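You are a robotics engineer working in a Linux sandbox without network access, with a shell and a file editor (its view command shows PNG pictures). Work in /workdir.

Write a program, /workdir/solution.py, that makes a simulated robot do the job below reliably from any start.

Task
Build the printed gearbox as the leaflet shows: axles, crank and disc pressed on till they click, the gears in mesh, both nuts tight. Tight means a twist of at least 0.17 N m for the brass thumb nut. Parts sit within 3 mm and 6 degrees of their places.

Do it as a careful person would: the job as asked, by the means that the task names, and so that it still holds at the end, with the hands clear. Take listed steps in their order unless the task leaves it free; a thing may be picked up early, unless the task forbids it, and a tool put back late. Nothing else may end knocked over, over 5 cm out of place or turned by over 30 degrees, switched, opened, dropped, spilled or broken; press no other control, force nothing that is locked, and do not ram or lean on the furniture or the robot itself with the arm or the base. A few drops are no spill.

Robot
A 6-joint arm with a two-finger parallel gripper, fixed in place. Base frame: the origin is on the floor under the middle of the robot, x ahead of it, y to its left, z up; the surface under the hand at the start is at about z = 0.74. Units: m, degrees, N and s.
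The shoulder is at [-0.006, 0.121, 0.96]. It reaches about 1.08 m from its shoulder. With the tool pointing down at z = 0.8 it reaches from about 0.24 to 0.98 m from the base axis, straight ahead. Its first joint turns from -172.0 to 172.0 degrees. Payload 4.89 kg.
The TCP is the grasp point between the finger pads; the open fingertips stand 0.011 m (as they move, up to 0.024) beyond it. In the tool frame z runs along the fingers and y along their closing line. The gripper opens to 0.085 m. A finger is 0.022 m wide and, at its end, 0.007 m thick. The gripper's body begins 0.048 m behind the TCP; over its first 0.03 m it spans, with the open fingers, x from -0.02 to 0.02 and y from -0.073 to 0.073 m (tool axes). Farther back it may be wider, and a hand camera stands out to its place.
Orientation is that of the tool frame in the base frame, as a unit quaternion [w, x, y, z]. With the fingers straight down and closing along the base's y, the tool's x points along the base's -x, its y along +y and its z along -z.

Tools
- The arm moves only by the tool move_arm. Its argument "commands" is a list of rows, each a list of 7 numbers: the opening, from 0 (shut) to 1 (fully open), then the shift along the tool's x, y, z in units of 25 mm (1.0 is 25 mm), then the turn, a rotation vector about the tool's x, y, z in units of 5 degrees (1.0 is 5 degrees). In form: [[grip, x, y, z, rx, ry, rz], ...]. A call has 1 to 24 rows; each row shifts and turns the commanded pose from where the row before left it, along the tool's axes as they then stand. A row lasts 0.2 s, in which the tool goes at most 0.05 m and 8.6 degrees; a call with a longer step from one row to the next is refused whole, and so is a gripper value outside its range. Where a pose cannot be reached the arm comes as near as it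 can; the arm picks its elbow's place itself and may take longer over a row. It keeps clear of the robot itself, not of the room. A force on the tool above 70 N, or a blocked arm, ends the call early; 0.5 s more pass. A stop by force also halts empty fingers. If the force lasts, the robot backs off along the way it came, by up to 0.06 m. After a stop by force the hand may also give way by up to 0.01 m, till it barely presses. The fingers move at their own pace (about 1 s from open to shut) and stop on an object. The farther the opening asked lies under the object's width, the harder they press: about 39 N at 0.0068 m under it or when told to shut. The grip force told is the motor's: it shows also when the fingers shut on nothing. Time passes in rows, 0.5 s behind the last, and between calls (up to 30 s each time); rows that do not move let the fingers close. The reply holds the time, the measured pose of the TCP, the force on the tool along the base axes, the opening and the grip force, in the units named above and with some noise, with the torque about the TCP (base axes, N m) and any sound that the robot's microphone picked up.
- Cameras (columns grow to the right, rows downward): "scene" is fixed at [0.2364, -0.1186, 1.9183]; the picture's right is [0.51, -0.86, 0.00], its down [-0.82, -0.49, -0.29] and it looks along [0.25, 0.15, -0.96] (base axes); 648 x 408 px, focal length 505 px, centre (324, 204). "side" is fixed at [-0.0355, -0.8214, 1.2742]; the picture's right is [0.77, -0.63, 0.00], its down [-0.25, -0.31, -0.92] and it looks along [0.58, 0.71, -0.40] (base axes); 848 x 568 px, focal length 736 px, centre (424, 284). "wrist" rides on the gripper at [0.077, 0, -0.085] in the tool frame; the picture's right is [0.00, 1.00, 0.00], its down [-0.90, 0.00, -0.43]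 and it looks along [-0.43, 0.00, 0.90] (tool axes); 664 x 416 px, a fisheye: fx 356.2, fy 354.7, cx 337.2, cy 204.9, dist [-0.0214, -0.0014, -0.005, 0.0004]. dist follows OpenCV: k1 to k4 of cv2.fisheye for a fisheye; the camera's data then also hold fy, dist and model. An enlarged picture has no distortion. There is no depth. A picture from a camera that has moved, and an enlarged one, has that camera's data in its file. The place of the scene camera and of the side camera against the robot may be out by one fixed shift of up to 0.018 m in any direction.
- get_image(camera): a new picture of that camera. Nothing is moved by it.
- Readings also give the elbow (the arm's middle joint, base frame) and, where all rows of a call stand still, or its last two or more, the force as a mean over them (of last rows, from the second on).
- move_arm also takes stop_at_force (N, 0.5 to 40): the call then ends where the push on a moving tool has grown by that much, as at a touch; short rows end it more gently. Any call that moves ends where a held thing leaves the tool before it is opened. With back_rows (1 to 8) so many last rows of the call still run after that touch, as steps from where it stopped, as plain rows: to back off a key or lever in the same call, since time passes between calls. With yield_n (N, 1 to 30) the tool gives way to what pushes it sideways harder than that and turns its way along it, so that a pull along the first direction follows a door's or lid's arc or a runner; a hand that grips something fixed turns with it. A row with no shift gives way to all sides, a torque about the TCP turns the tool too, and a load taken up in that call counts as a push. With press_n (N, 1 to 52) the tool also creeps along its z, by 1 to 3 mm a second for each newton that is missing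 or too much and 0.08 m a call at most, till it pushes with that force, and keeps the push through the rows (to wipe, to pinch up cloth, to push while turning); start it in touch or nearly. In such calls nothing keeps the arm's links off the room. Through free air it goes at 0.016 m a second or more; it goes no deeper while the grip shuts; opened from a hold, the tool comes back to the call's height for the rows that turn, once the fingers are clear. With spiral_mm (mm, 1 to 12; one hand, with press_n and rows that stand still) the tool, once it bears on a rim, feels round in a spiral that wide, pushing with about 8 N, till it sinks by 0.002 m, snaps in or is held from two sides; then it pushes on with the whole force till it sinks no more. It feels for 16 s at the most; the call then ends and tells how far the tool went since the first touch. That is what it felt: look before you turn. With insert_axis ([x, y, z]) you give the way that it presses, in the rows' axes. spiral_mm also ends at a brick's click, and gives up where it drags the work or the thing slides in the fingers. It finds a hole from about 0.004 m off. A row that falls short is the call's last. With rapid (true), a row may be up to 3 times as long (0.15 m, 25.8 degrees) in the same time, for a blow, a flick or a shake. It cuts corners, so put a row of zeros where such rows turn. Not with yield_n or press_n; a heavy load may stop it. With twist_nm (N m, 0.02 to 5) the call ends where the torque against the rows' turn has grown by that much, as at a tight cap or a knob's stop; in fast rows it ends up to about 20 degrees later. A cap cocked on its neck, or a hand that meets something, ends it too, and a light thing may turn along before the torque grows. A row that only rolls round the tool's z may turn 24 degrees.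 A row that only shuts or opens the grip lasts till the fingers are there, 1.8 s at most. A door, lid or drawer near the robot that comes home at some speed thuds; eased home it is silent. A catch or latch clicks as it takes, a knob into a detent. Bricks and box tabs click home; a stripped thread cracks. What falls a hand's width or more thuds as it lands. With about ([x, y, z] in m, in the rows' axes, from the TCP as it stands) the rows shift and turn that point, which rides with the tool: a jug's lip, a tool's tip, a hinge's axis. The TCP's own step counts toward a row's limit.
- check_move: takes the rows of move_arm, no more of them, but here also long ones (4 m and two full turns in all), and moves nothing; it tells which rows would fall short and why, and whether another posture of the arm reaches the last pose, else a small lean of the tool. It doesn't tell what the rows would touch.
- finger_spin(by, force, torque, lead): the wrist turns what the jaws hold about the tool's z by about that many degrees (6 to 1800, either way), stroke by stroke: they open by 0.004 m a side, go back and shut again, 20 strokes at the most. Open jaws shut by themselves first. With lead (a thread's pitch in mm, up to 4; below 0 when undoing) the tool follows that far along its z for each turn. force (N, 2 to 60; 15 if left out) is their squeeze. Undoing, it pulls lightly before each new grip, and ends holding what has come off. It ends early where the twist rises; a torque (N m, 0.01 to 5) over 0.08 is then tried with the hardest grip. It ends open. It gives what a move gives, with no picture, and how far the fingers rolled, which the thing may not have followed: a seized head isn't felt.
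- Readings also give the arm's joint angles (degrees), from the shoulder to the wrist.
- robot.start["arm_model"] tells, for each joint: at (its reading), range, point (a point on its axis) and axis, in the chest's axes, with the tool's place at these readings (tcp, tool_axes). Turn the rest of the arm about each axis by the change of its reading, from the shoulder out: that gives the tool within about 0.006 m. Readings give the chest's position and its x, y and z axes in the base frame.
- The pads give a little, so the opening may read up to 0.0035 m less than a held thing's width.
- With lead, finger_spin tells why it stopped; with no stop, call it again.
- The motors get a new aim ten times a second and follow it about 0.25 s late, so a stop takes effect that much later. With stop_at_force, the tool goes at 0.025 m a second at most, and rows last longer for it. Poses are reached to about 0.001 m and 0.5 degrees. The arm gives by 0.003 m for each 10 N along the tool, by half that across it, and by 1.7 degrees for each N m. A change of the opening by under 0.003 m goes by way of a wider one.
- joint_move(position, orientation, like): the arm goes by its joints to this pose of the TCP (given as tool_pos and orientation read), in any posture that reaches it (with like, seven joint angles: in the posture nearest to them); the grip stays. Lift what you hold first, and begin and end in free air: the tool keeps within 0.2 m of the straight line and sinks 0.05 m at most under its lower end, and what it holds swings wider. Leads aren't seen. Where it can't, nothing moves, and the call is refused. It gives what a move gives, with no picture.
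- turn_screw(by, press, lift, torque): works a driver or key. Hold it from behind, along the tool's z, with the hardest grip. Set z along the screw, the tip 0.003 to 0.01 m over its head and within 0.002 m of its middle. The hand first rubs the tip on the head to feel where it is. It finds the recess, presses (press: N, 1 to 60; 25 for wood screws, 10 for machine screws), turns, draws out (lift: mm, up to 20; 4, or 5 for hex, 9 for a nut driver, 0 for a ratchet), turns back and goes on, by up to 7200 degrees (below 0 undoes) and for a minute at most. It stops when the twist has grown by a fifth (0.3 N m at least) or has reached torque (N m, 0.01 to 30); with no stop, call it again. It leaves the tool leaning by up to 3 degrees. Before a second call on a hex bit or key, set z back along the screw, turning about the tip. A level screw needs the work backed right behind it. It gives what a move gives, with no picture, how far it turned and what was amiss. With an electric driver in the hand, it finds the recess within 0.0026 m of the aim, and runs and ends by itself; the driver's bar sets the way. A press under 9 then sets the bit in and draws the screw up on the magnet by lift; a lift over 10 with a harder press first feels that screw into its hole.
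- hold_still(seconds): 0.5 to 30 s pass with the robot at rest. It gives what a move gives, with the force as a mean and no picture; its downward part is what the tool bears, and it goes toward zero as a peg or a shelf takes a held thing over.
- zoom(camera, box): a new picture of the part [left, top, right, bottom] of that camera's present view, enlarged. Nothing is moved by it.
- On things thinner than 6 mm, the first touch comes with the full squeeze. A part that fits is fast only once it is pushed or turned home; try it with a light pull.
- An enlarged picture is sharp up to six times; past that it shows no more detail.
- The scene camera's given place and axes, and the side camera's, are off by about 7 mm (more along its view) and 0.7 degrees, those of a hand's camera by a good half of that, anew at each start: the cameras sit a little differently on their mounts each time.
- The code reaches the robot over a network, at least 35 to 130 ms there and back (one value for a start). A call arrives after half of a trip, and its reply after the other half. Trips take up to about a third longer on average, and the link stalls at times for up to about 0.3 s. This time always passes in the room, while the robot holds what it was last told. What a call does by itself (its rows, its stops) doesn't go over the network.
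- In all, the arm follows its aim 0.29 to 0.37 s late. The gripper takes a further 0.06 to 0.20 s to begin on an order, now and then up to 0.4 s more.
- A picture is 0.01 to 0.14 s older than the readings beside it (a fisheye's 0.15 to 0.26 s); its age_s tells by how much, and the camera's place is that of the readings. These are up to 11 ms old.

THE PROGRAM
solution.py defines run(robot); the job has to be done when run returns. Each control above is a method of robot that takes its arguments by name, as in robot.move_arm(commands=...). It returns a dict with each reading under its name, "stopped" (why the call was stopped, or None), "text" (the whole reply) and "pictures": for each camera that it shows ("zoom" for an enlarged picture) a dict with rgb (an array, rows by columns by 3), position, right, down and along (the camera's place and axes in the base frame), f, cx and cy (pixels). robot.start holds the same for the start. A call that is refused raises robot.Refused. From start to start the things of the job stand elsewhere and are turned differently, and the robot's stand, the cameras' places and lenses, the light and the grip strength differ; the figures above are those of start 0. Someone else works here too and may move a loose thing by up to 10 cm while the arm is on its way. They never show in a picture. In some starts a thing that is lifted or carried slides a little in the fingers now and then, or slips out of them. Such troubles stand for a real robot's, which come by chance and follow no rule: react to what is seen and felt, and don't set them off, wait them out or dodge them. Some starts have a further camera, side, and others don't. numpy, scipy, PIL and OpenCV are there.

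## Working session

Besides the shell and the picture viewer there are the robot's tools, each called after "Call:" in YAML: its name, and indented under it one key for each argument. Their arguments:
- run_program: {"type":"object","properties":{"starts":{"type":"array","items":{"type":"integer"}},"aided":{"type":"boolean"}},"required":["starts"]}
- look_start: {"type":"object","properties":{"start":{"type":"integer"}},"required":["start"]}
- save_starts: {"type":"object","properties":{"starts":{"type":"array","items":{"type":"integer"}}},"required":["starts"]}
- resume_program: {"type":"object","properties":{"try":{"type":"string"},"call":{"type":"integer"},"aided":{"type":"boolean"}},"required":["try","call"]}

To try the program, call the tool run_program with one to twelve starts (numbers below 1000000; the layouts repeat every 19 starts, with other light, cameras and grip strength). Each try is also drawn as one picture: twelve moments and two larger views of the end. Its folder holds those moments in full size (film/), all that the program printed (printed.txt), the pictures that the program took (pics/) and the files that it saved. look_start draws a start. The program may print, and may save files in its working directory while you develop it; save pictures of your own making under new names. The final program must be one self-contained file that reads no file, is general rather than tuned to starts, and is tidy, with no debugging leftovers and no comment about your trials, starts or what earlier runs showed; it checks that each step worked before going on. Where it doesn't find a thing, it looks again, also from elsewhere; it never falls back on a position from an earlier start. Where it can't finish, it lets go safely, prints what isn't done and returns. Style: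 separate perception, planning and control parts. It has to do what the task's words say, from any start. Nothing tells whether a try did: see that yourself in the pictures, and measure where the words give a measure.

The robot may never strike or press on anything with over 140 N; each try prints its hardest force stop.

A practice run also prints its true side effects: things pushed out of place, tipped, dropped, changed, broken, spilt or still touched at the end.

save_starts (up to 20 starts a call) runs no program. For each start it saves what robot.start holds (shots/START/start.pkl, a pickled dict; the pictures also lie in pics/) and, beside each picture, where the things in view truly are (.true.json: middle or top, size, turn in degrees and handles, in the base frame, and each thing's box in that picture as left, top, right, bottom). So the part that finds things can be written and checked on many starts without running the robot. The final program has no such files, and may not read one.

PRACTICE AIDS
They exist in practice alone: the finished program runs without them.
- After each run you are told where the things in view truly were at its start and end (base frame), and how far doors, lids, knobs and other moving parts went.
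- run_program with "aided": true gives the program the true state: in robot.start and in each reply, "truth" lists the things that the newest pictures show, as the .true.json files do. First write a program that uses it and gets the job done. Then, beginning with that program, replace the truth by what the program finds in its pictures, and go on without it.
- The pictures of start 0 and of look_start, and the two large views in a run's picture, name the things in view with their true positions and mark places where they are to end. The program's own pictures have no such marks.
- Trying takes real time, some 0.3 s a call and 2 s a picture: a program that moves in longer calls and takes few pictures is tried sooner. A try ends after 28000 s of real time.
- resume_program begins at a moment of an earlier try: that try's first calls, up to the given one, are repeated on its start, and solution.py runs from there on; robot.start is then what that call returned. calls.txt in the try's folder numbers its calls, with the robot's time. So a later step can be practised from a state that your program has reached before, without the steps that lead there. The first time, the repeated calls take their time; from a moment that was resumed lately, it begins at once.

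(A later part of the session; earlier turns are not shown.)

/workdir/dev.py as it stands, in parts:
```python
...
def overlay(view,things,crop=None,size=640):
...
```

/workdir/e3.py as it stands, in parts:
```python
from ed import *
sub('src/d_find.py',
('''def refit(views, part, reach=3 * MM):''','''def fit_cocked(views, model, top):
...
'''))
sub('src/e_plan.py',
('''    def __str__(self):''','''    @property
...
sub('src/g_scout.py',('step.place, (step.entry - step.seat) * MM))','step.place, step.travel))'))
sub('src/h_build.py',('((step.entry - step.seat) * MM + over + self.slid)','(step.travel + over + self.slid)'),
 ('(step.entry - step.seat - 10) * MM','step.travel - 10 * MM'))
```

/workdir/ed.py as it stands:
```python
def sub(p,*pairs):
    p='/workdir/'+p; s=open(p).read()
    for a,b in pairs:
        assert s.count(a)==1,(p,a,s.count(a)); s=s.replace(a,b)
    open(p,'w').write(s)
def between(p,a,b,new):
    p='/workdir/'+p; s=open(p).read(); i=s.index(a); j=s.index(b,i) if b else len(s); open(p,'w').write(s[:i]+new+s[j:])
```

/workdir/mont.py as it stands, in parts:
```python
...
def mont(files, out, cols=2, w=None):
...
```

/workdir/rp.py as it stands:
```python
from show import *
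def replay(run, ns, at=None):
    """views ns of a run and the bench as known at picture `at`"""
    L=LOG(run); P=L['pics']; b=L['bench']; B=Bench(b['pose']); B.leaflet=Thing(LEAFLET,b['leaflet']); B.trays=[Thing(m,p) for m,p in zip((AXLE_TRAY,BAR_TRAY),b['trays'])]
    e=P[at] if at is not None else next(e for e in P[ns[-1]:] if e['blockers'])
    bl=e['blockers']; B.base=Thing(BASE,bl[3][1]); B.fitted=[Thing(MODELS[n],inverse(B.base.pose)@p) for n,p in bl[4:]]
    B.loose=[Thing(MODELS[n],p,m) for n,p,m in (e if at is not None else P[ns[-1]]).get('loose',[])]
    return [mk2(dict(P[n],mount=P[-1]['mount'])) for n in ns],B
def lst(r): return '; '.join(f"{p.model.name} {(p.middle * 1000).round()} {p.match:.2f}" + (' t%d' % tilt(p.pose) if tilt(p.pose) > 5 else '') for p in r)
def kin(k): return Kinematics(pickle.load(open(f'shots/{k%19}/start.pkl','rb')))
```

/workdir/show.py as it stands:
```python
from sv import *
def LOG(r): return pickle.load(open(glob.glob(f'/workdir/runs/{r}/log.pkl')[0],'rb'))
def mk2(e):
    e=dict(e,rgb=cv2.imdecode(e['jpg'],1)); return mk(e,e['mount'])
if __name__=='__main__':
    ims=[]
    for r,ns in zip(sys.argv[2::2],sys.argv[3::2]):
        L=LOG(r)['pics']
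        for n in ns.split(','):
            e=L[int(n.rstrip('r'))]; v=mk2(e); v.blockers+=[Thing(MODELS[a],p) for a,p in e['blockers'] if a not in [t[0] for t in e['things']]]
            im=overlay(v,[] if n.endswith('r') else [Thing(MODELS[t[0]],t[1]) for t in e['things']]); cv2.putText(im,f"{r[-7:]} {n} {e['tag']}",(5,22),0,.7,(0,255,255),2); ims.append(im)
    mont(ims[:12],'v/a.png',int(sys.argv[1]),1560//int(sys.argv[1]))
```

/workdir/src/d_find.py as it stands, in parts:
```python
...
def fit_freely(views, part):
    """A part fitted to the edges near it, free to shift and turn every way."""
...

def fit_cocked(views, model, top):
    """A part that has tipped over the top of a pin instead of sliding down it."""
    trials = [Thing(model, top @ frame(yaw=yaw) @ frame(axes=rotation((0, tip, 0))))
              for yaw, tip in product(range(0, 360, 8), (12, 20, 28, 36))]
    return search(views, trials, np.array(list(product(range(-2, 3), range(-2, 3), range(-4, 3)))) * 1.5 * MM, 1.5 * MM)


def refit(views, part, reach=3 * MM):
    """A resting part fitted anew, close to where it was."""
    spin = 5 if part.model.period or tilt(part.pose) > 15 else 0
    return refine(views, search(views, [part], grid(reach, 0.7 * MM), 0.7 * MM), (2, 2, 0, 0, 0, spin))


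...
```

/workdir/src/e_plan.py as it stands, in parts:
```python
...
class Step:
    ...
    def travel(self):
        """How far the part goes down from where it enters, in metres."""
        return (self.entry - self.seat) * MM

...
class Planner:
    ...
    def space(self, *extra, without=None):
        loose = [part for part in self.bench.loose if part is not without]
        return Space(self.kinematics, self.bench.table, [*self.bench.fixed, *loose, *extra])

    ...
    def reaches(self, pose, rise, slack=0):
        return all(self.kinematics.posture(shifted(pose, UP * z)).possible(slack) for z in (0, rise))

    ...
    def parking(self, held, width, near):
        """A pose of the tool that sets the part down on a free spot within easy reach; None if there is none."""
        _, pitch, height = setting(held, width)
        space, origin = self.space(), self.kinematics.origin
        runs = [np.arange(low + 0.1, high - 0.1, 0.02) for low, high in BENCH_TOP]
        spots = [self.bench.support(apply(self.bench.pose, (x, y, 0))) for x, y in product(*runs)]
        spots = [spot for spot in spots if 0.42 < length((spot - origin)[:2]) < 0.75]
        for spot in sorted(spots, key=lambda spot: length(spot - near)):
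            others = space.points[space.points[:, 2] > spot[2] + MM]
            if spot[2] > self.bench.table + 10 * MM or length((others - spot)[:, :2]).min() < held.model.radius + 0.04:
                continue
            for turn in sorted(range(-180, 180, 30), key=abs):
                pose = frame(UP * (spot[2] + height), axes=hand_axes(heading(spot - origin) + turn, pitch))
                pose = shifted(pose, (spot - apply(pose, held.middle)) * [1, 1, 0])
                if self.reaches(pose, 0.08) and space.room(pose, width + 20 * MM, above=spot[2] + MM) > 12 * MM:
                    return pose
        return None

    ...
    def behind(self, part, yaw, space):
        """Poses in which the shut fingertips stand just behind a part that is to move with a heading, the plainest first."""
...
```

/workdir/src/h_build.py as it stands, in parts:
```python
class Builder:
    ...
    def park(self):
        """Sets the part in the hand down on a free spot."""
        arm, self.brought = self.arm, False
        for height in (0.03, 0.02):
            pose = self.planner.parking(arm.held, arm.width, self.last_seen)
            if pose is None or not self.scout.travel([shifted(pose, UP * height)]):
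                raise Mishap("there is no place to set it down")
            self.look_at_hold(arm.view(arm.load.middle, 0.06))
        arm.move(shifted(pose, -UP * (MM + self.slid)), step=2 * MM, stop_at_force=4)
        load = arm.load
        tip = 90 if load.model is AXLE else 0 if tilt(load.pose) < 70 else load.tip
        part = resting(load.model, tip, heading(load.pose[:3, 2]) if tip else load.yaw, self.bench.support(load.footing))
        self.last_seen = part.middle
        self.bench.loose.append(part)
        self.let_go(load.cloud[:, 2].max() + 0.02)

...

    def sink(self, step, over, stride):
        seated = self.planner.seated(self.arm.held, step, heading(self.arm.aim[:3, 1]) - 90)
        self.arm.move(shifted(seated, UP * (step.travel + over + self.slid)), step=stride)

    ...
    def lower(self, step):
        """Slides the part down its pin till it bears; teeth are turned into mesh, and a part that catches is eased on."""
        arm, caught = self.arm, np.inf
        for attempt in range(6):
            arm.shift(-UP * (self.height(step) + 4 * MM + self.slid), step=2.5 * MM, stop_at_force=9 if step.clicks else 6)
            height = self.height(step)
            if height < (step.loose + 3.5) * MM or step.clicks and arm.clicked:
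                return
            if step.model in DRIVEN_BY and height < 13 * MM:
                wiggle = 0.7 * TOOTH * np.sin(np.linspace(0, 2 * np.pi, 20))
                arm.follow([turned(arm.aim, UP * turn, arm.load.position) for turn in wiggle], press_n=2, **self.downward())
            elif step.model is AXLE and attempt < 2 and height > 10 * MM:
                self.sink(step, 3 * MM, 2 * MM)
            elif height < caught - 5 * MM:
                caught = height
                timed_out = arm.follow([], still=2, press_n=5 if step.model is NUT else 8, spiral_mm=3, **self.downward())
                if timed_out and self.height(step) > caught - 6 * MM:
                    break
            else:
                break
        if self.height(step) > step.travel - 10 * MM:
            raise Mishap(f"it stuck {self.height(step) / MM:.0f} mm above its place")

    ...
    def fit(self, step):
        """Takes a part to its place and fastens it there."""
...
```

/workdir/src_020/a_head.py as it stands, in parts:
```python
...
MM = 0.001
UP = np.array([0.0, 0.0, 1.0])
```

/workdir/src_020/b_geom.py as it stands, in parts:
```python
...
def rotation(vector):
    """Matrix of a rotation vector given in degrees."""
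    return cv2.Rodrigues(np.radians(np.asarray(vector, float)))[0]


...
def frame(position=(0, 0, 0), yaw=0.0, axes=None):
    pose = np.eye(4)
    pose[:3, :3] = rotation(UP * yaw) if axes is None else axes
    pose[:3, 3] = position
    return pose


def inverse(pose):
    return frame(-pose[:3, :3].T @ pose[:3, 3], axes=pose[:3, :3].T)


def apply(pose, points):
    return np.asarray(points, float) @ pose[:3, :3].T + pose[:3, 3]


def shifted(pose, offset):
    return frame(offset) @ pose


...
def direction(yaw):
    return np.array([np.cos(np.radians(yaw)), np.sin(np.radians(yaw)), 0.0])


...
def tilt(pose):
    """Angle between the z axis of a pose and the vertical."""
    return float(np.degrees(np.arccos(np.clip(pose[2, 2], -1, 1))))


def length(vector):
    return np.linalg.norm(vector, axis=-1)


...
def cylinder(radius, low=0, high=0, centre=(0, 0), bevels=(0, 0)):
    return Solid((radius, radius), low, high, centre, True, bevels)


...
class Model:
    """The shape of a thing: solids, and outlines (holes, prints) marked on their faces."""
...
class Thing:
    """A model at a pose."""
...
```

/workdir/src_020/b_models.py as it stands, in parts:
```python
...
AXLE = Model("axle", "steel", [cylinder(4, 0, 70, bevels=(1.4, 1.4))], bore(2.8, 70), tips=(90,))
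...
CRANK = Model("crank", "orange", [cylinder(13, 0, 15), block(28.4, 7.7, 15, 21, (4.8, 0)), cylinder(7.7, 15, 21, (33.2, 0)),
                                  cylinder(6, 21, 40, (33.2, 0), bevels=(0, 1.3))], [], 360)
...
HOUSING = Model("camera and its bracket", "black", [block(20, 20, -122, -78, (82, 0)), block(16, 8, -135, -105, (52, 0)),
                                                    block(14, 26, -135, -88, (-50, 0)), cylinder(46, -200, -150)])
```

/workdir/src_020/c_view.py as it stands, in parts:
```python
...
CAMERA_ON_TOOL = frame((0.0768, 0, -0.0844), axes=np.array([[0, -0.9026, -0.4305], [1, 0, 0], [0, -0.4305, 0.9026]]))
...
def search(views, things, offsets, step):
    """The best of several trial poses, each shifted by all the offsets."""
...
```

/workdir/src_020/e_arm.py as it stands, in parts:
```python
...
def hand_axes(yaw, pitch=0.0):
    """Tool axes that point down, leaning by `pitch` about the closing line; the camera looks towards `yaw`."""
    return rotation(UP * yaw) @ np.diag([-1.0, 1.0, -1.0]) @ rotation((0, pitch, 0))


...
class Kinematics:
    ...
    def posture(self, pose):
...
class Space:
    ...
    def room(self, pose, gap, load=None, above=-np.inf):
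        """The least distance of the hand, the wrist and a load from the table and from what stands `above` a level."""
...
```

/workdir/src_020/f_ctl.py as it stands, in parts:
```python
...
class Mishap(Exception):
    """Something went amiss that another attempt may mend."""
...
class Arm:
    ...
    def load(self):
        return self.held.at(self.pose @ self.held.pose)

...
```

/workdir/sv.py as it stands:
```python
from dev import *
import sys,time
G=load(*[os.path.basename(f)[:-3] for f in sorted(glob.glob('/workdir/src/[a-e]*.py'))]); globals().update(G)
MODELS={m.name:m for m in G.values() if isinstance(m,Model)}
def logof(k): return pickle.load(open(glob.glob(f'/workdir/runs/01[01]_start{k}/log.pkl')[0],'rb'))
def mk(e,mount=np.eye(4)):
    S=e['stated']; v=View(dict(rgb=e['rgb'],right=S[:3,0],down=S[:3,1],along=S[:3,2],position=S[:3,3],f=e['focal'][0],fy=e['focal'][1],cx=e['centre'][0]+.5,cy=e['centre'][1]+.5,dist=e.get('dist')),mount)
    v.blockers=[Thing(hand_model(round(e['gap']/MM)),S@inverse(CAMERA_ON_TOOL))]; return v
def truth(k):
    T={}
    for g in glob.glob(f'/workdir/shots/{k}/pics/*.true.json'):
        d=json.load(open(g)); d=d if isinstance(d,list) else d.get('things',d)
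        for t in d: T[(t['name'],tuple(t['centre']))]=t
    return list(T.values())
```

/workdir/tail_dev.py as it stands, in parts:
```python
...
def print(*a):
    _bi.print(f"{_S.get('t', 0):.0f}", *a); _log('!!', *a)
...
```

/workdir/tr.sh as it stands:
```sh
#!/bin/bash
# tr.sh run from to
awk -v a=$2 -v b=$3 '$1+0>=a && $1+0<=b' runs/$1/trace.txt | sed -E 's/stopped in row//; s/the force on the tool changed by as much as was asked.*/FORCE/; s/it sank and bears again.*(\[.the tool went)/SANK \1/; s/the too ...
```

View /workdir/v/a.png

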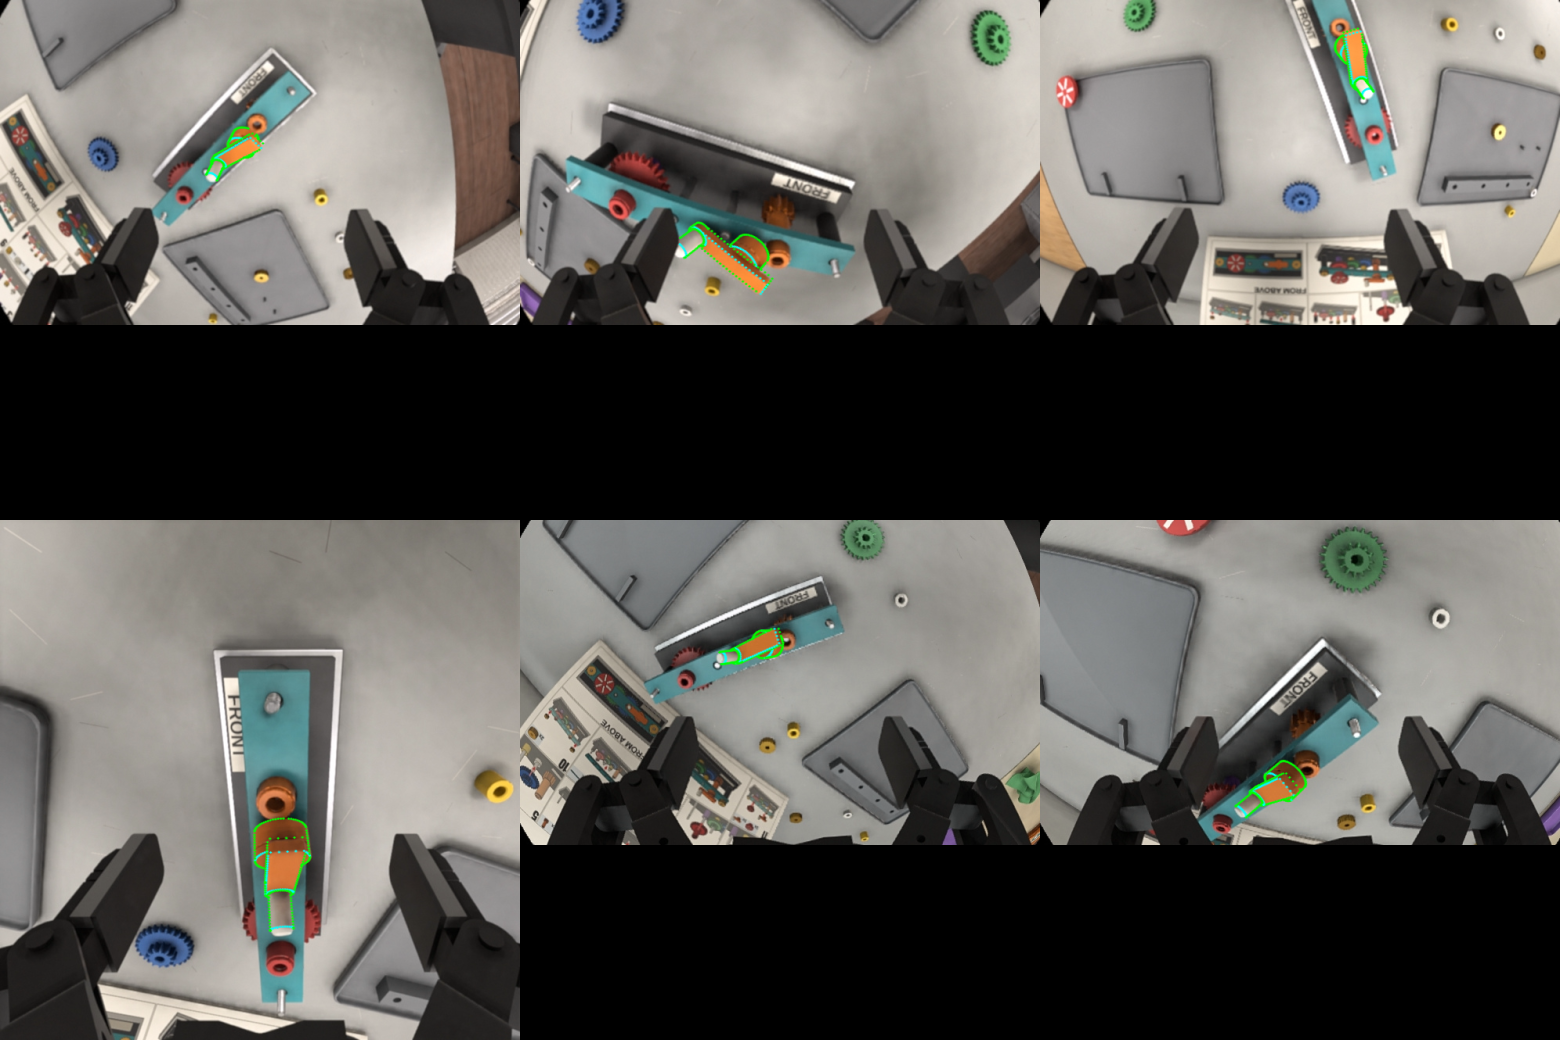

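```bash
cd /workdir && for r in 016_start0 018_start38 021_start12 021_start3; do grep "meet the robot" runs/$r/trace.txt | sed -E 's/ +/ /g; s/F \[.*short by/short by/' | cut -c1-120 | head -12; done; cat > t86.py <<'E'
from rp import *
def feat(K,pose):
    p=K.posture(pose); w=p.wrist-K.origin
    h=apply(pose,HOUSING.cloud)-K.origin
    return f"tool {(pose[:3,3]*1000).round()} stretch {p.stretch:.3f} reach {p.reach:.3f} skew {p.skew:.0f} lean {180-tilt(pose):.0f} wrist r {length(w[:,:2]).round(3)} z {w[:,2].round(3)} housing r {length(h[:,:2]).min():.3f}"
K=kin(3); print(K.origin,K.hand_length,K.offset,K.wrist_length,K.upper_arm,K.forearm)
P=LOG('021_start3')['pics']
for n in (156,157,158): print(n,feat(K,P[n]['stated']@inverse(CAMERA_ON_TOOL)))
K=kin(12)
for s in (40,-40): print(feat(K,frame((.4527,.0951,.8188),axes=hand_axes(47,s))))
print(feat(kin(38),frame((.304,-.063,.8178),axes=hand_axes(0,0))))
print(feat(kin(0),frame((.2772,-.0077,.880),axes=hand_axes(0,0))))
import glob
allp=[]
for f in glob.glob('runs/01[789]_*/log.pkl')+glob.glob('runs/02*/log.pkl'):
    k=int(f.split('start')[1].split('/')[0]); K=kin(k)
    for e in pickle.load(open(f,'rb'))['pics']:
        pose=e['stated']@inverse(CAMERA_ON_TOOL); p=K.posture(pose)
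        if e['dist'] is not None or 1: allp.append((p.stretch,f[5:-8],e['n'],e['tag'],feat(K,pose)))
for a in sorted(allp)[:45]: print(*a[1:])
E
python t86.py
```

```text
 1502.2 send<travel [277.2 -7.7 880. ] short by 0.006 m and 6.0 degrees)"] 
 1503.4 send<travel [277.2 -7.7 880. ] short by 0.008 m and 7.0 degrees)"] 
 1530.8 send<travel [277.2 -6. 882. ] short by 0.006 m and 5.0 degrees)"] 
 1532.0 send<travel [277.3 -6. 881.8] short by 0.008 m and 8.0 degrees)"] 
 1558.8 send<travel [276.7 -7.7 880. ] short by 0.007 m and 6.0 degrees)"] 
 1560.0 send<travel [276.7 -7.8 880.1] short by 0.007 m and 7.0 degrees)"] 
 1584.8 send<travel [277.4 -6.8 880.9] short by 0.005 m and 5.0 degrees)"] 
 1586.0 send<travel [277.5 -6.8 880.9] short by 0.008 m and 8.0 degrees)"] 
 1610.5 send<travel [277.8 -6.5 882.7] short by 0.005 m and 5.0 degrees)"] 
 1611.7 send<travel [278.2 -7. 882.6] short by 0.008 m and 7.0 degrees)"] 
 1635.8 send<travel [277.3 -8.7 881.9] short by 0.007 m and 6.0 degrees)"] 
 1636.9 send<travel [277.5 -8.3 882. ] short by 0.006 m and 7.0 degrees)"] 
 501.9 send<lower [304. -63.2 817.8] held@[-104.2 0.2 1. ] short by 0.0 m and 0.0 degrees)"] 
 932.3 send<travel [452.7 95.1 818.8] short by 0.003 m and 4.0 degrees)"] 
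 1807.6 send<travel [585.2 80.2 892.1] short by 0.001 m and 3.0 degrees)"] 
 1809.0 send<travel [585.3 80.1 892.1] short by 0.001 m and 7.0 degrees)"] 
 1810.4 send<travel [585.3 80.1 892.1] short by 0.001 m and 7.0 degrees)"] 
 1811.8 send<travel [585.5 80.1 894.9] short by 0.001 m and 7.0 degrees)"] 
 1812.8 send<travel [585.5 80.1 894.8] short by 0.001 m and 7.0 degrees)"] 
 1813.8 send<travel [585.5 80.1 894.8] short by 0.001 m and 7.0 degrees)"] 
 1814.8 send<travel [585.5 80.1 894.8] short by 0.002 m and 7.0 degrees)"] 
 1815.8 send<travel [585.5 80.1 894.8] short by 0.001 m and 7.0 degrees)"] 
 1816.8 send<travel [585.5 80.1 894.8] short by 0.001 m and 7.0 degrees)"] 
 878.7 send<travel [461. 30.8 820.8] held@[ -10.4 -138.4 52.4] short by 0.004 m and 0.0 degrees)"] 
 881.2 send<travel [459.2 29.6 824.6] held@[ -9.2 -140.6 56.3] short by 0.018 m and 0.0 degrees)"] 
 885.4 send<travel [460. 29.4 827.2] held@[ -9.1 -139.6 59. ] short by 0.011 m and 0.0 degrees)"] 
 889.6 send<travel [459.1 27.4 822.3] held@[ -7. -140.7 54. ] short by 0.007 m and 0.0 degrees)"] 
 892.1 send<travel [458.4 29.4 824.8] held@[ -8.9 -141.2 56.6] short by 0.02 m and 0.0 degrees)"] 
 896.2 send<travel [461.5 31. 819.7] held@[ -10.7 -138. 51.5] short by 0.004 m and 0.0 degrees)"] 
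 898.7 send<travel [460.1 26.7 824.6] held@[ -6.4 -139.5 56.3] short by 0.021 m and 0.0 degrees)"] 
 902.7 send<travel [459.1 29.4 824.9] held@[ -9.1 -140.5 56.6] short by 0.009 m and 0.0 degrees)"] 
 906.8 send<travel [458.7 30.3 823.7] held@[ -9.9 -140.9 55.5] short by 0.007 m and 0.0 degrees)"] 
 910.8 send<travel [459.2 27.5 825.8] held@[ -7.2 -140.4 57.6] short by 0.009 m and 0.0 degrees)"] 
 914.9 send<travel [460.2 30.5 818.8] held@[ -10.2 -139.4 50.5] short by 0.004 m and 0.0 degrees)"] 
 917.4 send<travel [460.2 27.9 820.7] held@[ -7.5 -139.4 52.4] short by 0.016 m and 0.0 degrees)"] 
[ 0.06   -0.0002  0.9599] 0.24206562248999675 0.13404671999999992 0.10006562248999673 0.4249932279704599 0.39202512641509557
156 tool [461.  31. 820.] stretch 0.216 reach 0.258 skew -20 lean 55 wrist r [0.258 0.208 0.159] z [ 0.001 -0.078 -0.078] housing r 0.240
157 tool [459.  28. 822.] stretch 0.212 reach 0.256 skew -20 lean 54 wrist r [0.256 0.206 0.156] z [ 0.004 -0.075 -0.075] housing r 0.238
158 tool [461.  31. 819.] stretch 0.217 reach 0.258 skew -20 lean 55 wrist r [0.258 0.208 0.159] z [-0.    -0.079 -0.079] housing r 0.240
tool [453.  95. 819.] stretch 0.552 reach 0.541 skew -24 lean 40 wrist r [0.541 0.46  0.44 ] z [0.044 0.099 0.099] housing r 0.370
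tool [453.  95. 819.] stretch 0.193 reach 0.287 skew 39 lean 40 wrist r [0.287 0.205 0.155] z [0.044 0.028 0.028] housing r 0.264
tool [304. -63. 818.] stretch 0.185 reach 0.252 skew 0 lean 0 wrist r [0.252 0.176 0.114] z [0.1 0.1 0.1] housing r 0.148
tool [277.  -8. 880.] stretch 0.216 reach 0.217 skew 0 lean 0 wrist r [0.217 0.152 0.071] z [0.162 0.162 0.162] housing r 0.115
020_start9 173 grasp<fetch tool [330.  65. 764.] stretch 0.184 reach 0.278 skew -0 lean 0 wrist r [0.278 0.196 0.143] z [0.046 0.046 0.046] housing r 0.181
021_start12 203 grasp<fetch tool [435. 130. 775.] stretch 0.191 reach 0.286 skew 28 lean 32 wrist r [0.286 0.206 0.156] z [ 0.021 -0.006 -0.006] housing r 0.255
021_start12 202 grasp<fetch tool [435. 131. 804.] stretch 0.193 reach 0.286 skew 28 lean 32 wrist r [0.286 0.206 0.156] z [0.049 0.023 0.023] housing r 0.255
021_start12 186 grasp<fetch tool [425. 132. 776.] stretch 0.194 reach 0.290 skew 31 lean 32 wrist r [0.29  0.208 0.159] z [0.021 0.007 0.007] housing r 0.260
020_start9 172 grasp<fetch tool [333.  67. 783.] stretch 0.196 reach 0.281 skew -0 lean 0 wrist r [0.281 0.199 0.147] z [0.065 0.065 0.065] housing r 0.184
021_start12 185 grasp<fetch tool [424. 133. 803.] stretch 0.197 reach 0.289 skew 31 lean 32 wrist r [0.289 0.207 0.157] z [0.049 0.033 0.033] housing r 0.259
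021_start2 221 park<fetch tool [472. -30. 786.] stretch 0.197 reach 0.281 skew 15 lean 33 wrist r [0.281 0.208 0.16 ] z [ 0.028 -0.021 -0.021] housing r 0.261
020_start2 230 grasp<fetch tool [429.  63. 849.] stretch 0.204 reach 0.277 skew 9 lean 24 wrist r [0.277 0.201 0.15 ] z [0.11  0.072 0.072] housing r 0.231
018_start38 9 calibrate<explore tool [325. -18. 905.] stretch 0.206 reach 0.203 skew 10 lean 15 wrist r [0.203 0.145 0.055] z [0.179 0.159 0.159] housing r 0.135
019_start49 204 grasp<fetch tool [ 433. -122.  766.] stretch 0.211 reach 0.300 skew 18 lean 24 wrist r [0.3   0.218 0.173] z [0.028 0.    0.   ] housing r 0.252
021_start3 157 park<line_up tool [459.  28. 822.] stretch 0.212 reach 0.256 skew -20 lean 54 wrist r [0.256 0.206 0.156] z [ 0.004 -0.075 -0.075] housing r 0.238
019_start49 203 grasp<fetch tool [ 433. -123.  793.] stretch 0.214 reach 0.300 skew 18 lean 24 wrist r [0.3   0.218 0.173] z [0.054 0.026 0.026] housing r 0.252
021_start3 161 park<fit tool [460.  29. 821.] stretch 0.214 reach 0.258 skew -20 lean 54 wrist r [0.258 0.207 0.158] z [ 0.002 -0.076 -0.076] housing r 0.239
019_start60 223 park<fetch tool [ 436. -141.  795.] stretch 0.215 reach 0.287 skew -12 lean 37 wrist r [0.287 0.219 0.173] z [ 0.027 -0.031 -0.031] housing r 0.264
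021_start3 160 park<fit tool [460.  30. 821.] stretch 0.215 reach 0.257 skew -20 lean 55 wrist r [0.257 0.207 0.158] z [ 0.002 -0.077 -0.077] housing r 0.239
021_start3 162 park<fit tool [460.  29. 822.] stretch 0.215 reach 0.257 skew -20 lean 55 wrist r [0.257 0.207 0.158] z [ 0.002 -0.077 -0.077] housing r 0.239
021_start3 163 park<fit tool [461.  30. 821.] stretch 0.215 reach 0.258 skew -20 lean 54 wrist r [0.258 0.208 0.159] z [ 0.002 -0.076 -0.076] housing r 0.240
021_start12 142 grasp<fetch tool [453. 125. 799.] stretch 0.215 reach 0.283 skew -8 lean 40 wrist r [0.283 0.218 0.172] z [ 0.024 -0.039 -0.039] housing r 0.264
019_start60 224 park<fetch tool [ 435. -142.  785.] stretch 0.216 reach 0.286 skew -12 lean 37 wrist r [0.286 0.218 0.172] z [ 0.017 -0.041 -0.041] housing r 0.263
021_start3 156 park<fetch tool [461.  31. 820.] stretch 0.216 reach 0.258 skew -20 lean 55 wrist r [0.258 0.208 0.159] z [ 0.001 -0.078 -0.078] housing r 0.240
021_start3 159 park<fit tool [460.  31. 818.] stretch 0.217 reach 0.258 skew -20 lean 54 wrist r [0.258 0.208 0.159] z [-0.    -0.079 -0.079] housing r 0.240
021_start3 158 park<fit tool [461.  31. 819.] stretch 0.217 reach 0.258 skew -20 lean 55 wrist r [0.258 0.208 0.159] z [-0.    -0.079 -0.079] housing r 0.240
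020_start2 229 grasp<fetch tool [429.  62. 877.] stretch 0.220 reach 0.277 skew 9 lean 24 wrist r [0.277 0.201 0.15 ] z [0.138 0.1   0.1  ] housing r 0.230
021_start12 168 grasp<fetch tool [451. 136. 800.] stretch 0.221 reach 0.307 skew 29 lean 32 wrist r [0.307 0.224 0.179] z [0.046 0.02  0.02 ] housing r 0.276
021_start2 220 park<fetch tool [475. -30. 796.] stretch 0.221 reach 0.302 skew 12 lean 28 wrist r [0.302 0.225 0.181] z [0.05  0.006 0.006] housing r 0.269
021_start12 169 grasp<fetch tool [453. 136. 776.] stretch 0.222 reach 0.308 skew 29 lean 32 wrist r [0.308 0.225 0.181] z [ 0.022 -0.004 -0.004] housing r 0.278
019_start49 174 park<fetch tool [467.  89. 818.] stretch 0.222 reach 0.285 skew -15 lean 45 wrist r [0.285 0.222 0.178] z [ 0.03  -0.038 -0.038] housing r 0.265
019_start49 175 park<fetch tool [465.  88. 809.] stretch 0.223 reach 0.283 skew -15 lean 45 wrist r [0.283 0.221 0.176] z [ 0.021 -0.047 -0.047] housing r 0.263
018_start49 44 scan<scan_around tool [312.  31. 859.] stretch 0.223 reach 0.253 skew 0 lean 0 wrist r [0.253 0.177 0.115] z [0.141 0.141 0.141] housing r 0.193
018_start49 45 scan<scan_around tool [307. -63. 859.] stretch 0.224 reach 0.255 skew -0 lean 0 wrist r [0.255 0.178 0.117] z [0.141 0.141 0.141] housing r 0.195
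021_start2 240 grasp<fetch tool [442.  62. 856.] stretch 0.225 reach 0.291 skew 6 lean 24 wrist r [0.291 0.214 0.167] z [0.117 0.078 0.078] housing r 0.243
020_start13 186 grasp<fetch tool [433. 198. 801.] stretch 0.227 reach 0.282 skew -11 lean 45 wrist r [0.282 0.222 0.176] z [ 0.012 -0.057 -0.057] housing r 0.266
018_start38 122 sight<line_up tool [304. -63. 866.] stretch 0.227 reach 0.251 skew 1 lean 1 wrist r [0.251 0.174 0.112] z [0.148 0.148 0.148] housing r 0.163
020_start0 152 sight<_sight2 tool [303. -60. 868.] stretch 0.227 reach 0.249 skew 0 lean 0 wrist r [0.249 0.174 0.11 ] z [0.15 0.15 0.15] housing r 0.160
020_start2 126 park<fetch tool [445. 170. 818.] stretch 0.228 reach 0.289 skew -15 lean 45 wrist r [0.289 0.226 0.183] z [ 0.029 -0.039 -0.039] housing r 0.270
020_start2 127 park<fetch tool [444. 169. 807.] stretch 0.230 reach 0.288 skew -15 lean 45 wrist r [0.288 0.225 0.181] z [ 0.019 -0.049 -0.049] housing r 0.268
020_start0 151 grasp<fetch tool [ 341. -138.  765.] stretch 0.230 reach 0.312 skew 0 lean 0 wrist r [0.312 0.226 0.182] z [0.047 0.047 0.047] housing r 0.210
020_start0 150 grasp<fetch tool [ 338. -138.  783.] stretch 0.234 reach 0.310 skew 0 lean 0 wrist r [0.31  0.224 0.18 ] z [0.065 0.065 0.065] housing r 0.208
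021_start2 166 park<fetch tool [461. 157. 814.] stretch 0.234 reach 0.277 skew -13 lean 51 wrist r [0.277 0.223 0.178] z [ 0.007 -0.07  -0.07 ] housing r 0.265
020_start0 13 calibrate<explore tool [347.  39. 925.] stretch 0.236 reach 0.250 skew -17 lean 25 wrist r [0.25  0.177 0.116] z [0.185 0.154 0.154] housing r 0.209
020_start14 317 grasp<fetch tool [483. 139. 799.] stretch 0.238 reach 0.288 skew -1 lean 45 wrist r [0.288 0.228 0.185] z [ 0.01  -0.061 -0.061] housing r 0.279
020_start0 153 on_pin<inspect tool [304. -64. 876.] stretch 0.238 reach 0.252 skew -0 lean 0 wrist r [0.252 0.176 0.114] z [0.158 0.158 0.158] housing r 0.185
018_start38 14 calibrate<explore tool [355.  37. 920.] stretch 0.238 reach 0.258 skew -17 lean 25 wrist r [0.258 0.183 0.125] z [0.18  0.149 0.149] housing r 0.217
020_start0 141 on_pin<carry_out tool [304. -65. 878.] stretch 0.240 reach 0.253 skew -0 lean 0 wrist r [0.253 0.176 0.114] z [0.159 0.159 0.159] housing r 0.164
020_start9 171 revisit<choose tool [331.  70. 848.] stretch 0.240 reach 0.281 skew -0 lean 0 wrist r [0.281 0.199 0.147] z [0.13 0.13 0.13] housing r 0.178
```

```bash
cd /workdir && cat > e4.py <<'E'
from ed import *
between('src/d_find.py','def fit_cocked(','def refit(','''def fit_cocked(views, model, top):
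    """A part that has tipped over the top of a pin, or off it, instead of sliding down it."""
    offsets = np.array(list(product(range(-3, 13), range(-3, 4), range(-6, 2)))) * 2 * MM
    fits = [search(views, [Thing(model, way @ frame(axes=rotation((0, tip, 0)))) for tip in range(10, 51, 10)],
                   offsets @ way[:3, :3].T, 2 * MM) for way in (top @ frame(yaw=yaw) for yaw in range(0, 360, 10))]
    return max(fits, key=lambda fit: fit.match)


''')
sub('src/h_build.py',
('''    def sink(self, step, over, stride):
''','''    def sink(self, step, over, stride, aside=0.0):
        """Brings the part down to so far over where it enters."""
'''),
('''UP * (step.travel + over + self.slid)), step=stride)''','''UP * (step.travel + over + self.slid) + aside), step=stride)'''),
('''        arm, caught = self.arm, np.inf
        for attempt in range(6):
''','''        arm, caught = self.arm, np.inf
        pecks = [direction(turn) * MM for turn in range(0, 720, 144)] + [np.zeros(3)] if step.model is AXLE else []
        for _ in range(6 + len(pecks)):
'''),
('''            elif step.model is AXLE and attempt < 2 and height > 10 * MM:
                self.sink(step, 3 * MM, 2 * MM)
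''','''            elif pecks and height > 10 * MM:
                self.sink(step, 3 * MM, 2 * MM, aside=pecks.pop())
'''),
('''            if pose is None or not self.scout.travel([shifted(pose, UP * height)]):
                raise Mishap("there is no place to set it down")
''','''            if pose is None:
                raise Mishap("there is no place to set it down")
            if not self.scout.travel([shifted(pose, UP * height)]):
                self.planner.failed.append(pose)
                raise Mishap("there is no way to where it was to be set down")
'''))
sub('src/e_plan.py',
('''                if self.reaches(pose, 0.08) and space.room(pose, width + 20 * MM, above=spot[2] + MM) > 12 * MM:
''','''                if (self.reaches(pose, 0.08) and self.kinematics.posture(pose).stretch > 0.27
                        and all(length(pose[:3, 3] - other[:3, 3]) > 0.04 for other in self.failed)
                        and space.room(pose, width + 20 * MM, above=spot[2] + MM) > 12 * MM):
'''))
E
python e4.py && cat ed.py && cat > t87.py <<'E'
from rp import *
views,B=replay('021_start3',[150,151,152]); vs=[v.behind(B.fixed+[p for p in B.loose if p.model is not CRANK]) for v in views]
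t=LOG('021_start3')['pics'][152]['things'][-1]; c=Thing(CRANK,t[1]); ims=[]
for r in (None,8.8,9.1,9.4,9.7,10,10.3):
    M=Model('crank','orange',CRANK.solids,[] if r is None else [(cylinder(r),0,-1)],360)
    f=fit_freely(vs,Thing(M,c.pose)); print(r,lst([f]))
    if r==9.7: ims+=[overlay(v,[f]) for v in vs]
mont(ims,'v/a.png',3,520)
E
python t87.py
```

```text
def sub(p,*pairs):
    p='/workdir/'+p; s=open(p).read()
    for a,b in pairs:
        assert s.count(a)==1,(p,a,s.count(a)); s=s.replace(a,b)
    open(p,'w').write(s)
def between(p,a,b,new):
    p='/workdir/'+p; s=open(p).read(); i=s.index(a); j=s.index(b,i) if b else len(s); open(p,'w').write(s[:i]+new+s[j:])
None crank [676. 112. 748.] 0.69 t160
8.8 crank [676. 112. 749.] 0.65 t160
9.1 crank [676. 112. 748.] 0.66 t159
9.4 crank [676. 112. 749.] 0.65 t160
9.7 crank [676. 112. 748.] 0.68 t160
10 crank [676. 112. 748.] 0.70 t159
10.3 crank [676. 112. 748.] 0.72 t159
```

View /workdir/v/a.png

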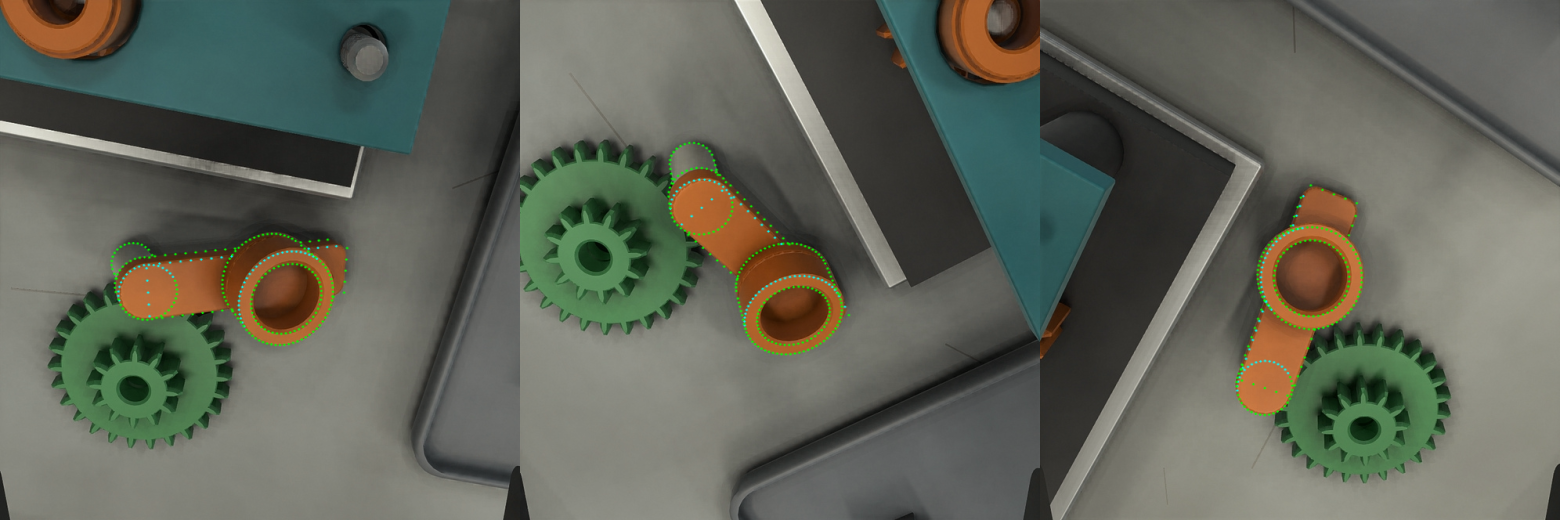

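```bash
cd /workdir && ./tr.sh 021_start12 1956 2320 160 | grep -vE "send<(travel|set_f|rise)|scan<" | head -70; echo; ./tr.sh 021_start64 873 1060 160 | grep -vE "send<(travel|set_f|rise)|scan<" | head -50
```

```text
 1956.5 send<_sight3 [713. 212.1 873.9] held@[-101.2 2. 87.1] F [-0.3, 0.3, 0.2] Mz 0.01 gap 0.0 22.9 
 1956.5 !! the thumb nut at x = -104 mm: it slipped out of the fingers
 1961.5 pic 342 on_pin
 1961.5 base True base [711.6 110.1 739.3] yaw -90.0 tilt 0.0 m 0.93
 1961.5 on pin thumb nut [ 0. 0. -0.3] yaw 0.0 m 0.17
 1965.8 pic 343 on_pin
 1965.8 base True base [711.6 110.2 739.3] yaw -90.0 tilt 0.0 m 0.79
 1965.8 on pin thumb nut [0. 0. 4.9] yaw 0.0 m 0.11
 1971.6 pic 344 on_pin
 1971.6 base True base [711.2 110. 739.3] yaw -90.0 tilt 0.0 m 0.80
 1971.6 on pin thumb nut [-0. -0. 5.7] yaw 0.0 m 0.10
 1985.1 resting 0s 
 1985.1 stray 7s 
 2010.1 resting 0s 
 2010.1 stray 2s 
 2040.6 resting 4s 
 2040.6 stray 8s 
 2083.2 resting 3s thumb nut [ 856. -495. 752.] 0.46 t90; thumb nut [ 747. -495. 752.] 0.40 t90
 2088.3 pic 370 close_up<examine
 2088.3 fit thumb nut [ 843.7 -501.5 739.3] yaw 0.0 tilt 0.0 m 0.05
 2088.3 fit thumb nut [ 866.9 -500.9 751.6] yaw 88.9 tilt 90.0 m 0.28
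 2090.6 pic 371 close_up<examine
 2090.6 fit thumb nut [ 850.8 -502.8 739.3] yaw 0.0 tilt 0.0 m 0.08
 2090.6 fit thumb nut [ 846.5 -491.3 751.6] yaw -88.3 tilt 90.0 m 0.21
 2093.8 pic 372 close_up<examine
 2093.8 fit thumb nut [ 851. -502.3 739.3] yaw 0.0 tilt 0.0 m 0.11
 2093.8 fit thumb nut [ 847.1 -491.3 751.6] yaw -88.4 tilt 90.0 m 0.17
 2093.8 fit thumb nut [ 853.1 -490.9 751.6] yaw -86.5 tilt 90.0 m 0.25
 2093.8 anyhow 2s thumb nut [ 853.1 -490.9 751.6] yaw -86.5 tilt 90.0 m 0.25
 2098.1 pic 373 close_up<examine
 2098.1 fit thumb nut [ 745.7 -501.6 739.3] yaw 0.0 tilt 0.0 m 0.12
 2098.1 fit thumb nut [ 737. -500.3 751.6] yaw 89.9 tilt 90.0 m 0.24
 2101.4 pic 374 close_up<examine
 2101.4 fit thumb nut [ 754.6 -503.8 739.3] yaw 0.0 tilt 0.0 m 0.07
 2101.4 fit thumb nut [ 733.7 -488.6 751.6] yaw -83.9 tilt 90.0 m 0.16
 2106.6 pic 375 close_up<examine
 2106.6 fit thumb nut [ 755.1 -502.5 739.3] yaw 0.0 tilt 0.0 m 0.10
 2106.6 fit thumb nut [ 735. -488.7 751.6] yaw -87.7 tilt 90.0 m 0.19
 2106.6 fit thumb nut [ 739.2 -488.7 751.6] yaw -87.0 tilt 90.0 m 0.19
 2106.6 anyhow 2s thumb nut [ 747.1 -500. 750.9] yaw 89.9 tilt 100.1 m 0.27
 2106.6 stray 12s thumb nut [ 779. -500. 752.] 0.59 t81; thumb nut [688. 704. 757.] 0.59 t50
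 2123.9 pic 376 close_up<examine
 2127.1 pic 377 close_up<examine
 2132.2 pic 378 close_up<examine
 2132.2 fit thumb nut [ 788.5 -500. 751.6] yaw -269.8 tilt 90.0 m 0.13
 2132.2 anyhow 2s thumb nut [ 778.4 -495. 745.1] yaw 86.8 tilt 78.5 m 0.23
 2143.9 pic 379 close_up<examine
 2146.1 pic 380 close_up<examine
 2149.1 pic 381 close_up<examine
 2149.1 fit thumb nut [700.8 707.2 751.6] yaw 88.4 tilt 90.0 m 0.23
 2149.1 anyhow 2s thumb nut [685.5 712.9 749.7] yaw 15.2 tilt 58.6 m 0.31
 2179.1 resting 5s thumb nut [ 646. -502. 752.] 0.42 t90
 2189.1 pic 391 close_up<examine
 2189.1 fit thumb nut [ 633.4 -506.5 739.3] yaw 0.0 tilt 0.0 m 0.10
 2189.1 fit thumb nut [ 636.2 -492.3 751.6] yaw -100.8 tilt 90.0 m 0.19
 2192.4 pic 392 close_up<examine
 2192.4 fit thumb nut [ 645.7 -502.4 739.3] yaw 0.0 tilt 0.0 m 0.09
 2192.4 fit thumb nut [ 653.8 -488.5 751.6] yaw -83.1 tilt 90.0 m 0.10
 2192.4 stray 13s thumb nut [809. 716. 746.] 0.60 t47; thumb nut [ 603. -494. 752.] 0.48 t57
 2215.2 pic 393 close_up<examine
 2217.4 pic 394 close_up<examine
 2220.5 pic 395 close_up<examine
 2220.5 fit thumb nut [809.7 717.9 751.6] yaw -98.9 tilt 90.0 m 0.04
 2220.5 anyhow 2s thumb nut [809.7 717.9 751.6] yaw -98.9 tilt 90.0 m 0.04
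 2234.1 pic 396 close_up<examine
 2237.3 pic 397 close_up<examine
 2242.4 pic 398 close_up<examine
 2242.4 fit thumb nut [ 611. -489.1 751.6] yaw -84.8 tilt 90.0 m 0.17
 2242.4 anyhow 2s thumb nut [ 611. -489.1 751.6] yaw -84.8 tilt 90.0 m 0.17
 2253.2 pic 399 close_up<examine

 873.4 send<_sight3 [563.5 197.4 866.6] held@[-101.1 -5.7 78.1] F [0.5, -0.2, -0.3] Mz 0.03 gap 0.0 17.5 ['heard: thud'] 
 873.4 !! the thumb nut at x = -104 mm: it slipped out of the fingers
 878.1 pic 151 on_pin
 878.1 base True base [564.4 95.9 739.1] yaw -92.5 tilt 0.0 m 0.91
 878.1 on pin thumb nut [-0. -0. 5.] yaw 0.0 m 0.15
 882.4 pic 152 on_pin
 882.4 base True base [564.3 95.8 739.1] yaw -92.6 tilt 0.0 m 0.74
 882.4 on pin thumb nut [0. 0. 5.7] yaw 0.0 m 0.10
 887.9 pic 153 on_pin
 887.9 base True base [564.4 95.7 739.1] yaw -92.5 tilt 0.0 m 0.78
 887.9 on pin thumb nut [ 0. -0. 5.7] yaw 0.0 m 0.10
 900.9 resting 0s 
 900.9 stray 3s 
 921.9 resting 0s 
 921.9 stray 3s 
 954.3 resting 4s thumb nut [ 456. -504. 751.] 0.44 t90
 962.3 pic 170 close_up<examine
 962.3 fit thumb nut [ 449.6 -502.1 739.1] yaw 0.0 tilt 0.0 m 0.01
 962.3 fit thumb nut [ 465.9 -500.4 751.4] yaw -269.5 tilt 90.0 m 0.04
 962.3 stray 12s 
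 1005.0 resting 2s thumb nut [ 632. -500. 751.] 0.42 t90
 1011.2 pic 180 close_up<examine
 1011.2 fit thumb nut [ 620.4 -507.2 739.1] yaw 0.0 tilt 0.0 m 0.00
 1011.2 fit thumb nut [ 645. -500.1 751.4] yaw 89.1 tilt 90.0 m 0.15
 1011.2 stray 10s thumb nut [541. 712. 749.] 0.65 t45
 1031.2 pic 181 close_up<examine
 1034.3 pic 182 close_up<examine
 1039.3 pic 183 close_up<examine
 1039.3 fit thumb nut [561. 712.4 751.4] yaw 88.4 tilt 90.0 m 0.32
 1039.3 anyhow 2s thumb nut [548.1 713. 742.6] yaw -83.3 tilt 72.9 m 0.48
 1044.8 pic 184 close_up<examine
 1044.8 fit thumb nut [627.4 329.1 745.1] yaw 0.0 tilt 0.0 m 0.69
 1044.8 pic 185 revisit<choose
 1044.8 grip 0s pitch 0 yaw 15 held [ 0. 0. 25.7] w 0.025 o 0.039 direct True cost 0.1
 1049.7 pic 186 grasp<fetch
 1049.7 refit thumb nut [630.5 329. 745.1] yaw 0.0 tilt 0.0 m 0.06 moved [ 3.1 -0.1 0. ]
 1049.7 !! the thumb nut at x = -104 mm: it is no longer where it was
 1056.0 pic 187 close_up<examine
 1056.0 fit thumb nut [634.3 320. 745.1] yaw 0.0 tilt 0.0 m 0.00
 1056.0 !! the thumb nut at x = -104 mm: it is no longer where it was
```

```bash
cd /workdir && ./tr.sh 021_start64 1056 1270 160 | grep -E "resting|stray|fit |anyhow|grip|!!" | head -30; python show.py 4 021_start64 181r,183,184,186 021_start12 342r,345r,352r,353r,354r,370r,379r,393r
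```

```text
 1056.0 fit thumb nut [634.3 320. 745.1] yaw 0.0 tilt 0.0 m 0.00
 1056.0 !! the thumb nut at x = -104 mm: it is no longer where it was
 1068.8 resting 0s thumb nut [574. 296. 751.] 0.75
 1072.7 fit thumb nut [574.1 296.2 745.1] yaw 0.0 tilt 0.0 m 0.74
 1075.2 fit thumb nut [573.7 296.1 745.1] yaw 0.0 tilt 0.0 m 0.72
 1075.2 grip 0s pitch 0 yaw 60 held [ 0. 0. 25.7] w 0.025 o 0.039 direct True cost 0.2
 1081.0 refit thumb nut [574.1 296.2 745.1] yaw 0.0 tilt 0.0 m 0.70 moved [0.4 0.1 0. ]
 1090.8 !! INDUCED DROP thumb nut 4 mm aside
 1094.4 !! the thumb nut at x = -104 mm: it slipped out of the fingers
 1121.8 resting 0s 
 1121.8 stray 3s 
 1142.9 resting 0s thumb nut [605. -27. 751.] 0.69 t90
 1151.0 fit thumb nut [604.2 -26.3 739.1] yaw 0.0 tilt 0.0 m 0.58
 1151.0 fit thumb nut [610.9 -28.3 751.4] yaw -199.5 tilt 90.0 m 0.82
 1155.4 fit thumb nut [607.7 -26. 739.1] yaw 0.0 tilt 0.0 m 0.40
 1155.4 fit thumb nut [610.8 -28.4 751.4] yaw -199.8 tilt 90.0 m 0.70
 1159.8 fit thumb nut [604.2 -26.9 739.1] yaw 0.0 tilt 0.0 m 0.49
 1159.8 fit thumb nut [610.8 -28.2 751.4] yaw -199.6 tilt 90.0 m 0.79
 1164.2 fit thumb nut [607.1 -29.6 739.1] yaw 0.0 tilt 0.0 m 0.39
 1164.2 fit thumb nut [610.9 -28.2 751.4] yaw -199.3 tilt 90.0 m 0.82
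 1164.2 grip 6s pitch 0 yaw -19 held [-6.8 0. 23.4] w 0.025 o 0.039 direct False cost 20.8
 1176.2 refit thumb nut [612.2 -26.8 751.4] yaw -198.0 tilt 90.0 m 0.54 moved [1.3 1.4 0. ]
 1203.1 fit thumb nut [ 608.8 -115.5 745.1] yaw 0.0 tilt 0.0 m 0.72
 1203.1 grip 0s pitch 0 yaw -30 held [ 0. 0. 25.7] w 0.025 o 0.039 direct True cost 0.1
 1208.1 refit thumb nut [ 608.8 -115.3 745.1] yaw 0.0 tilt 0.0 m 0.73 moved [0. 0.2 0. ]
 1269.4 !! Stopped: short build done
 1269.4 !! Not done: the short spacer at x = -19 mm, the medium spacer at x = 19 mm, the blue gear at x = -19 mm, the green gear at x = 19 mm, the medium spacer
```

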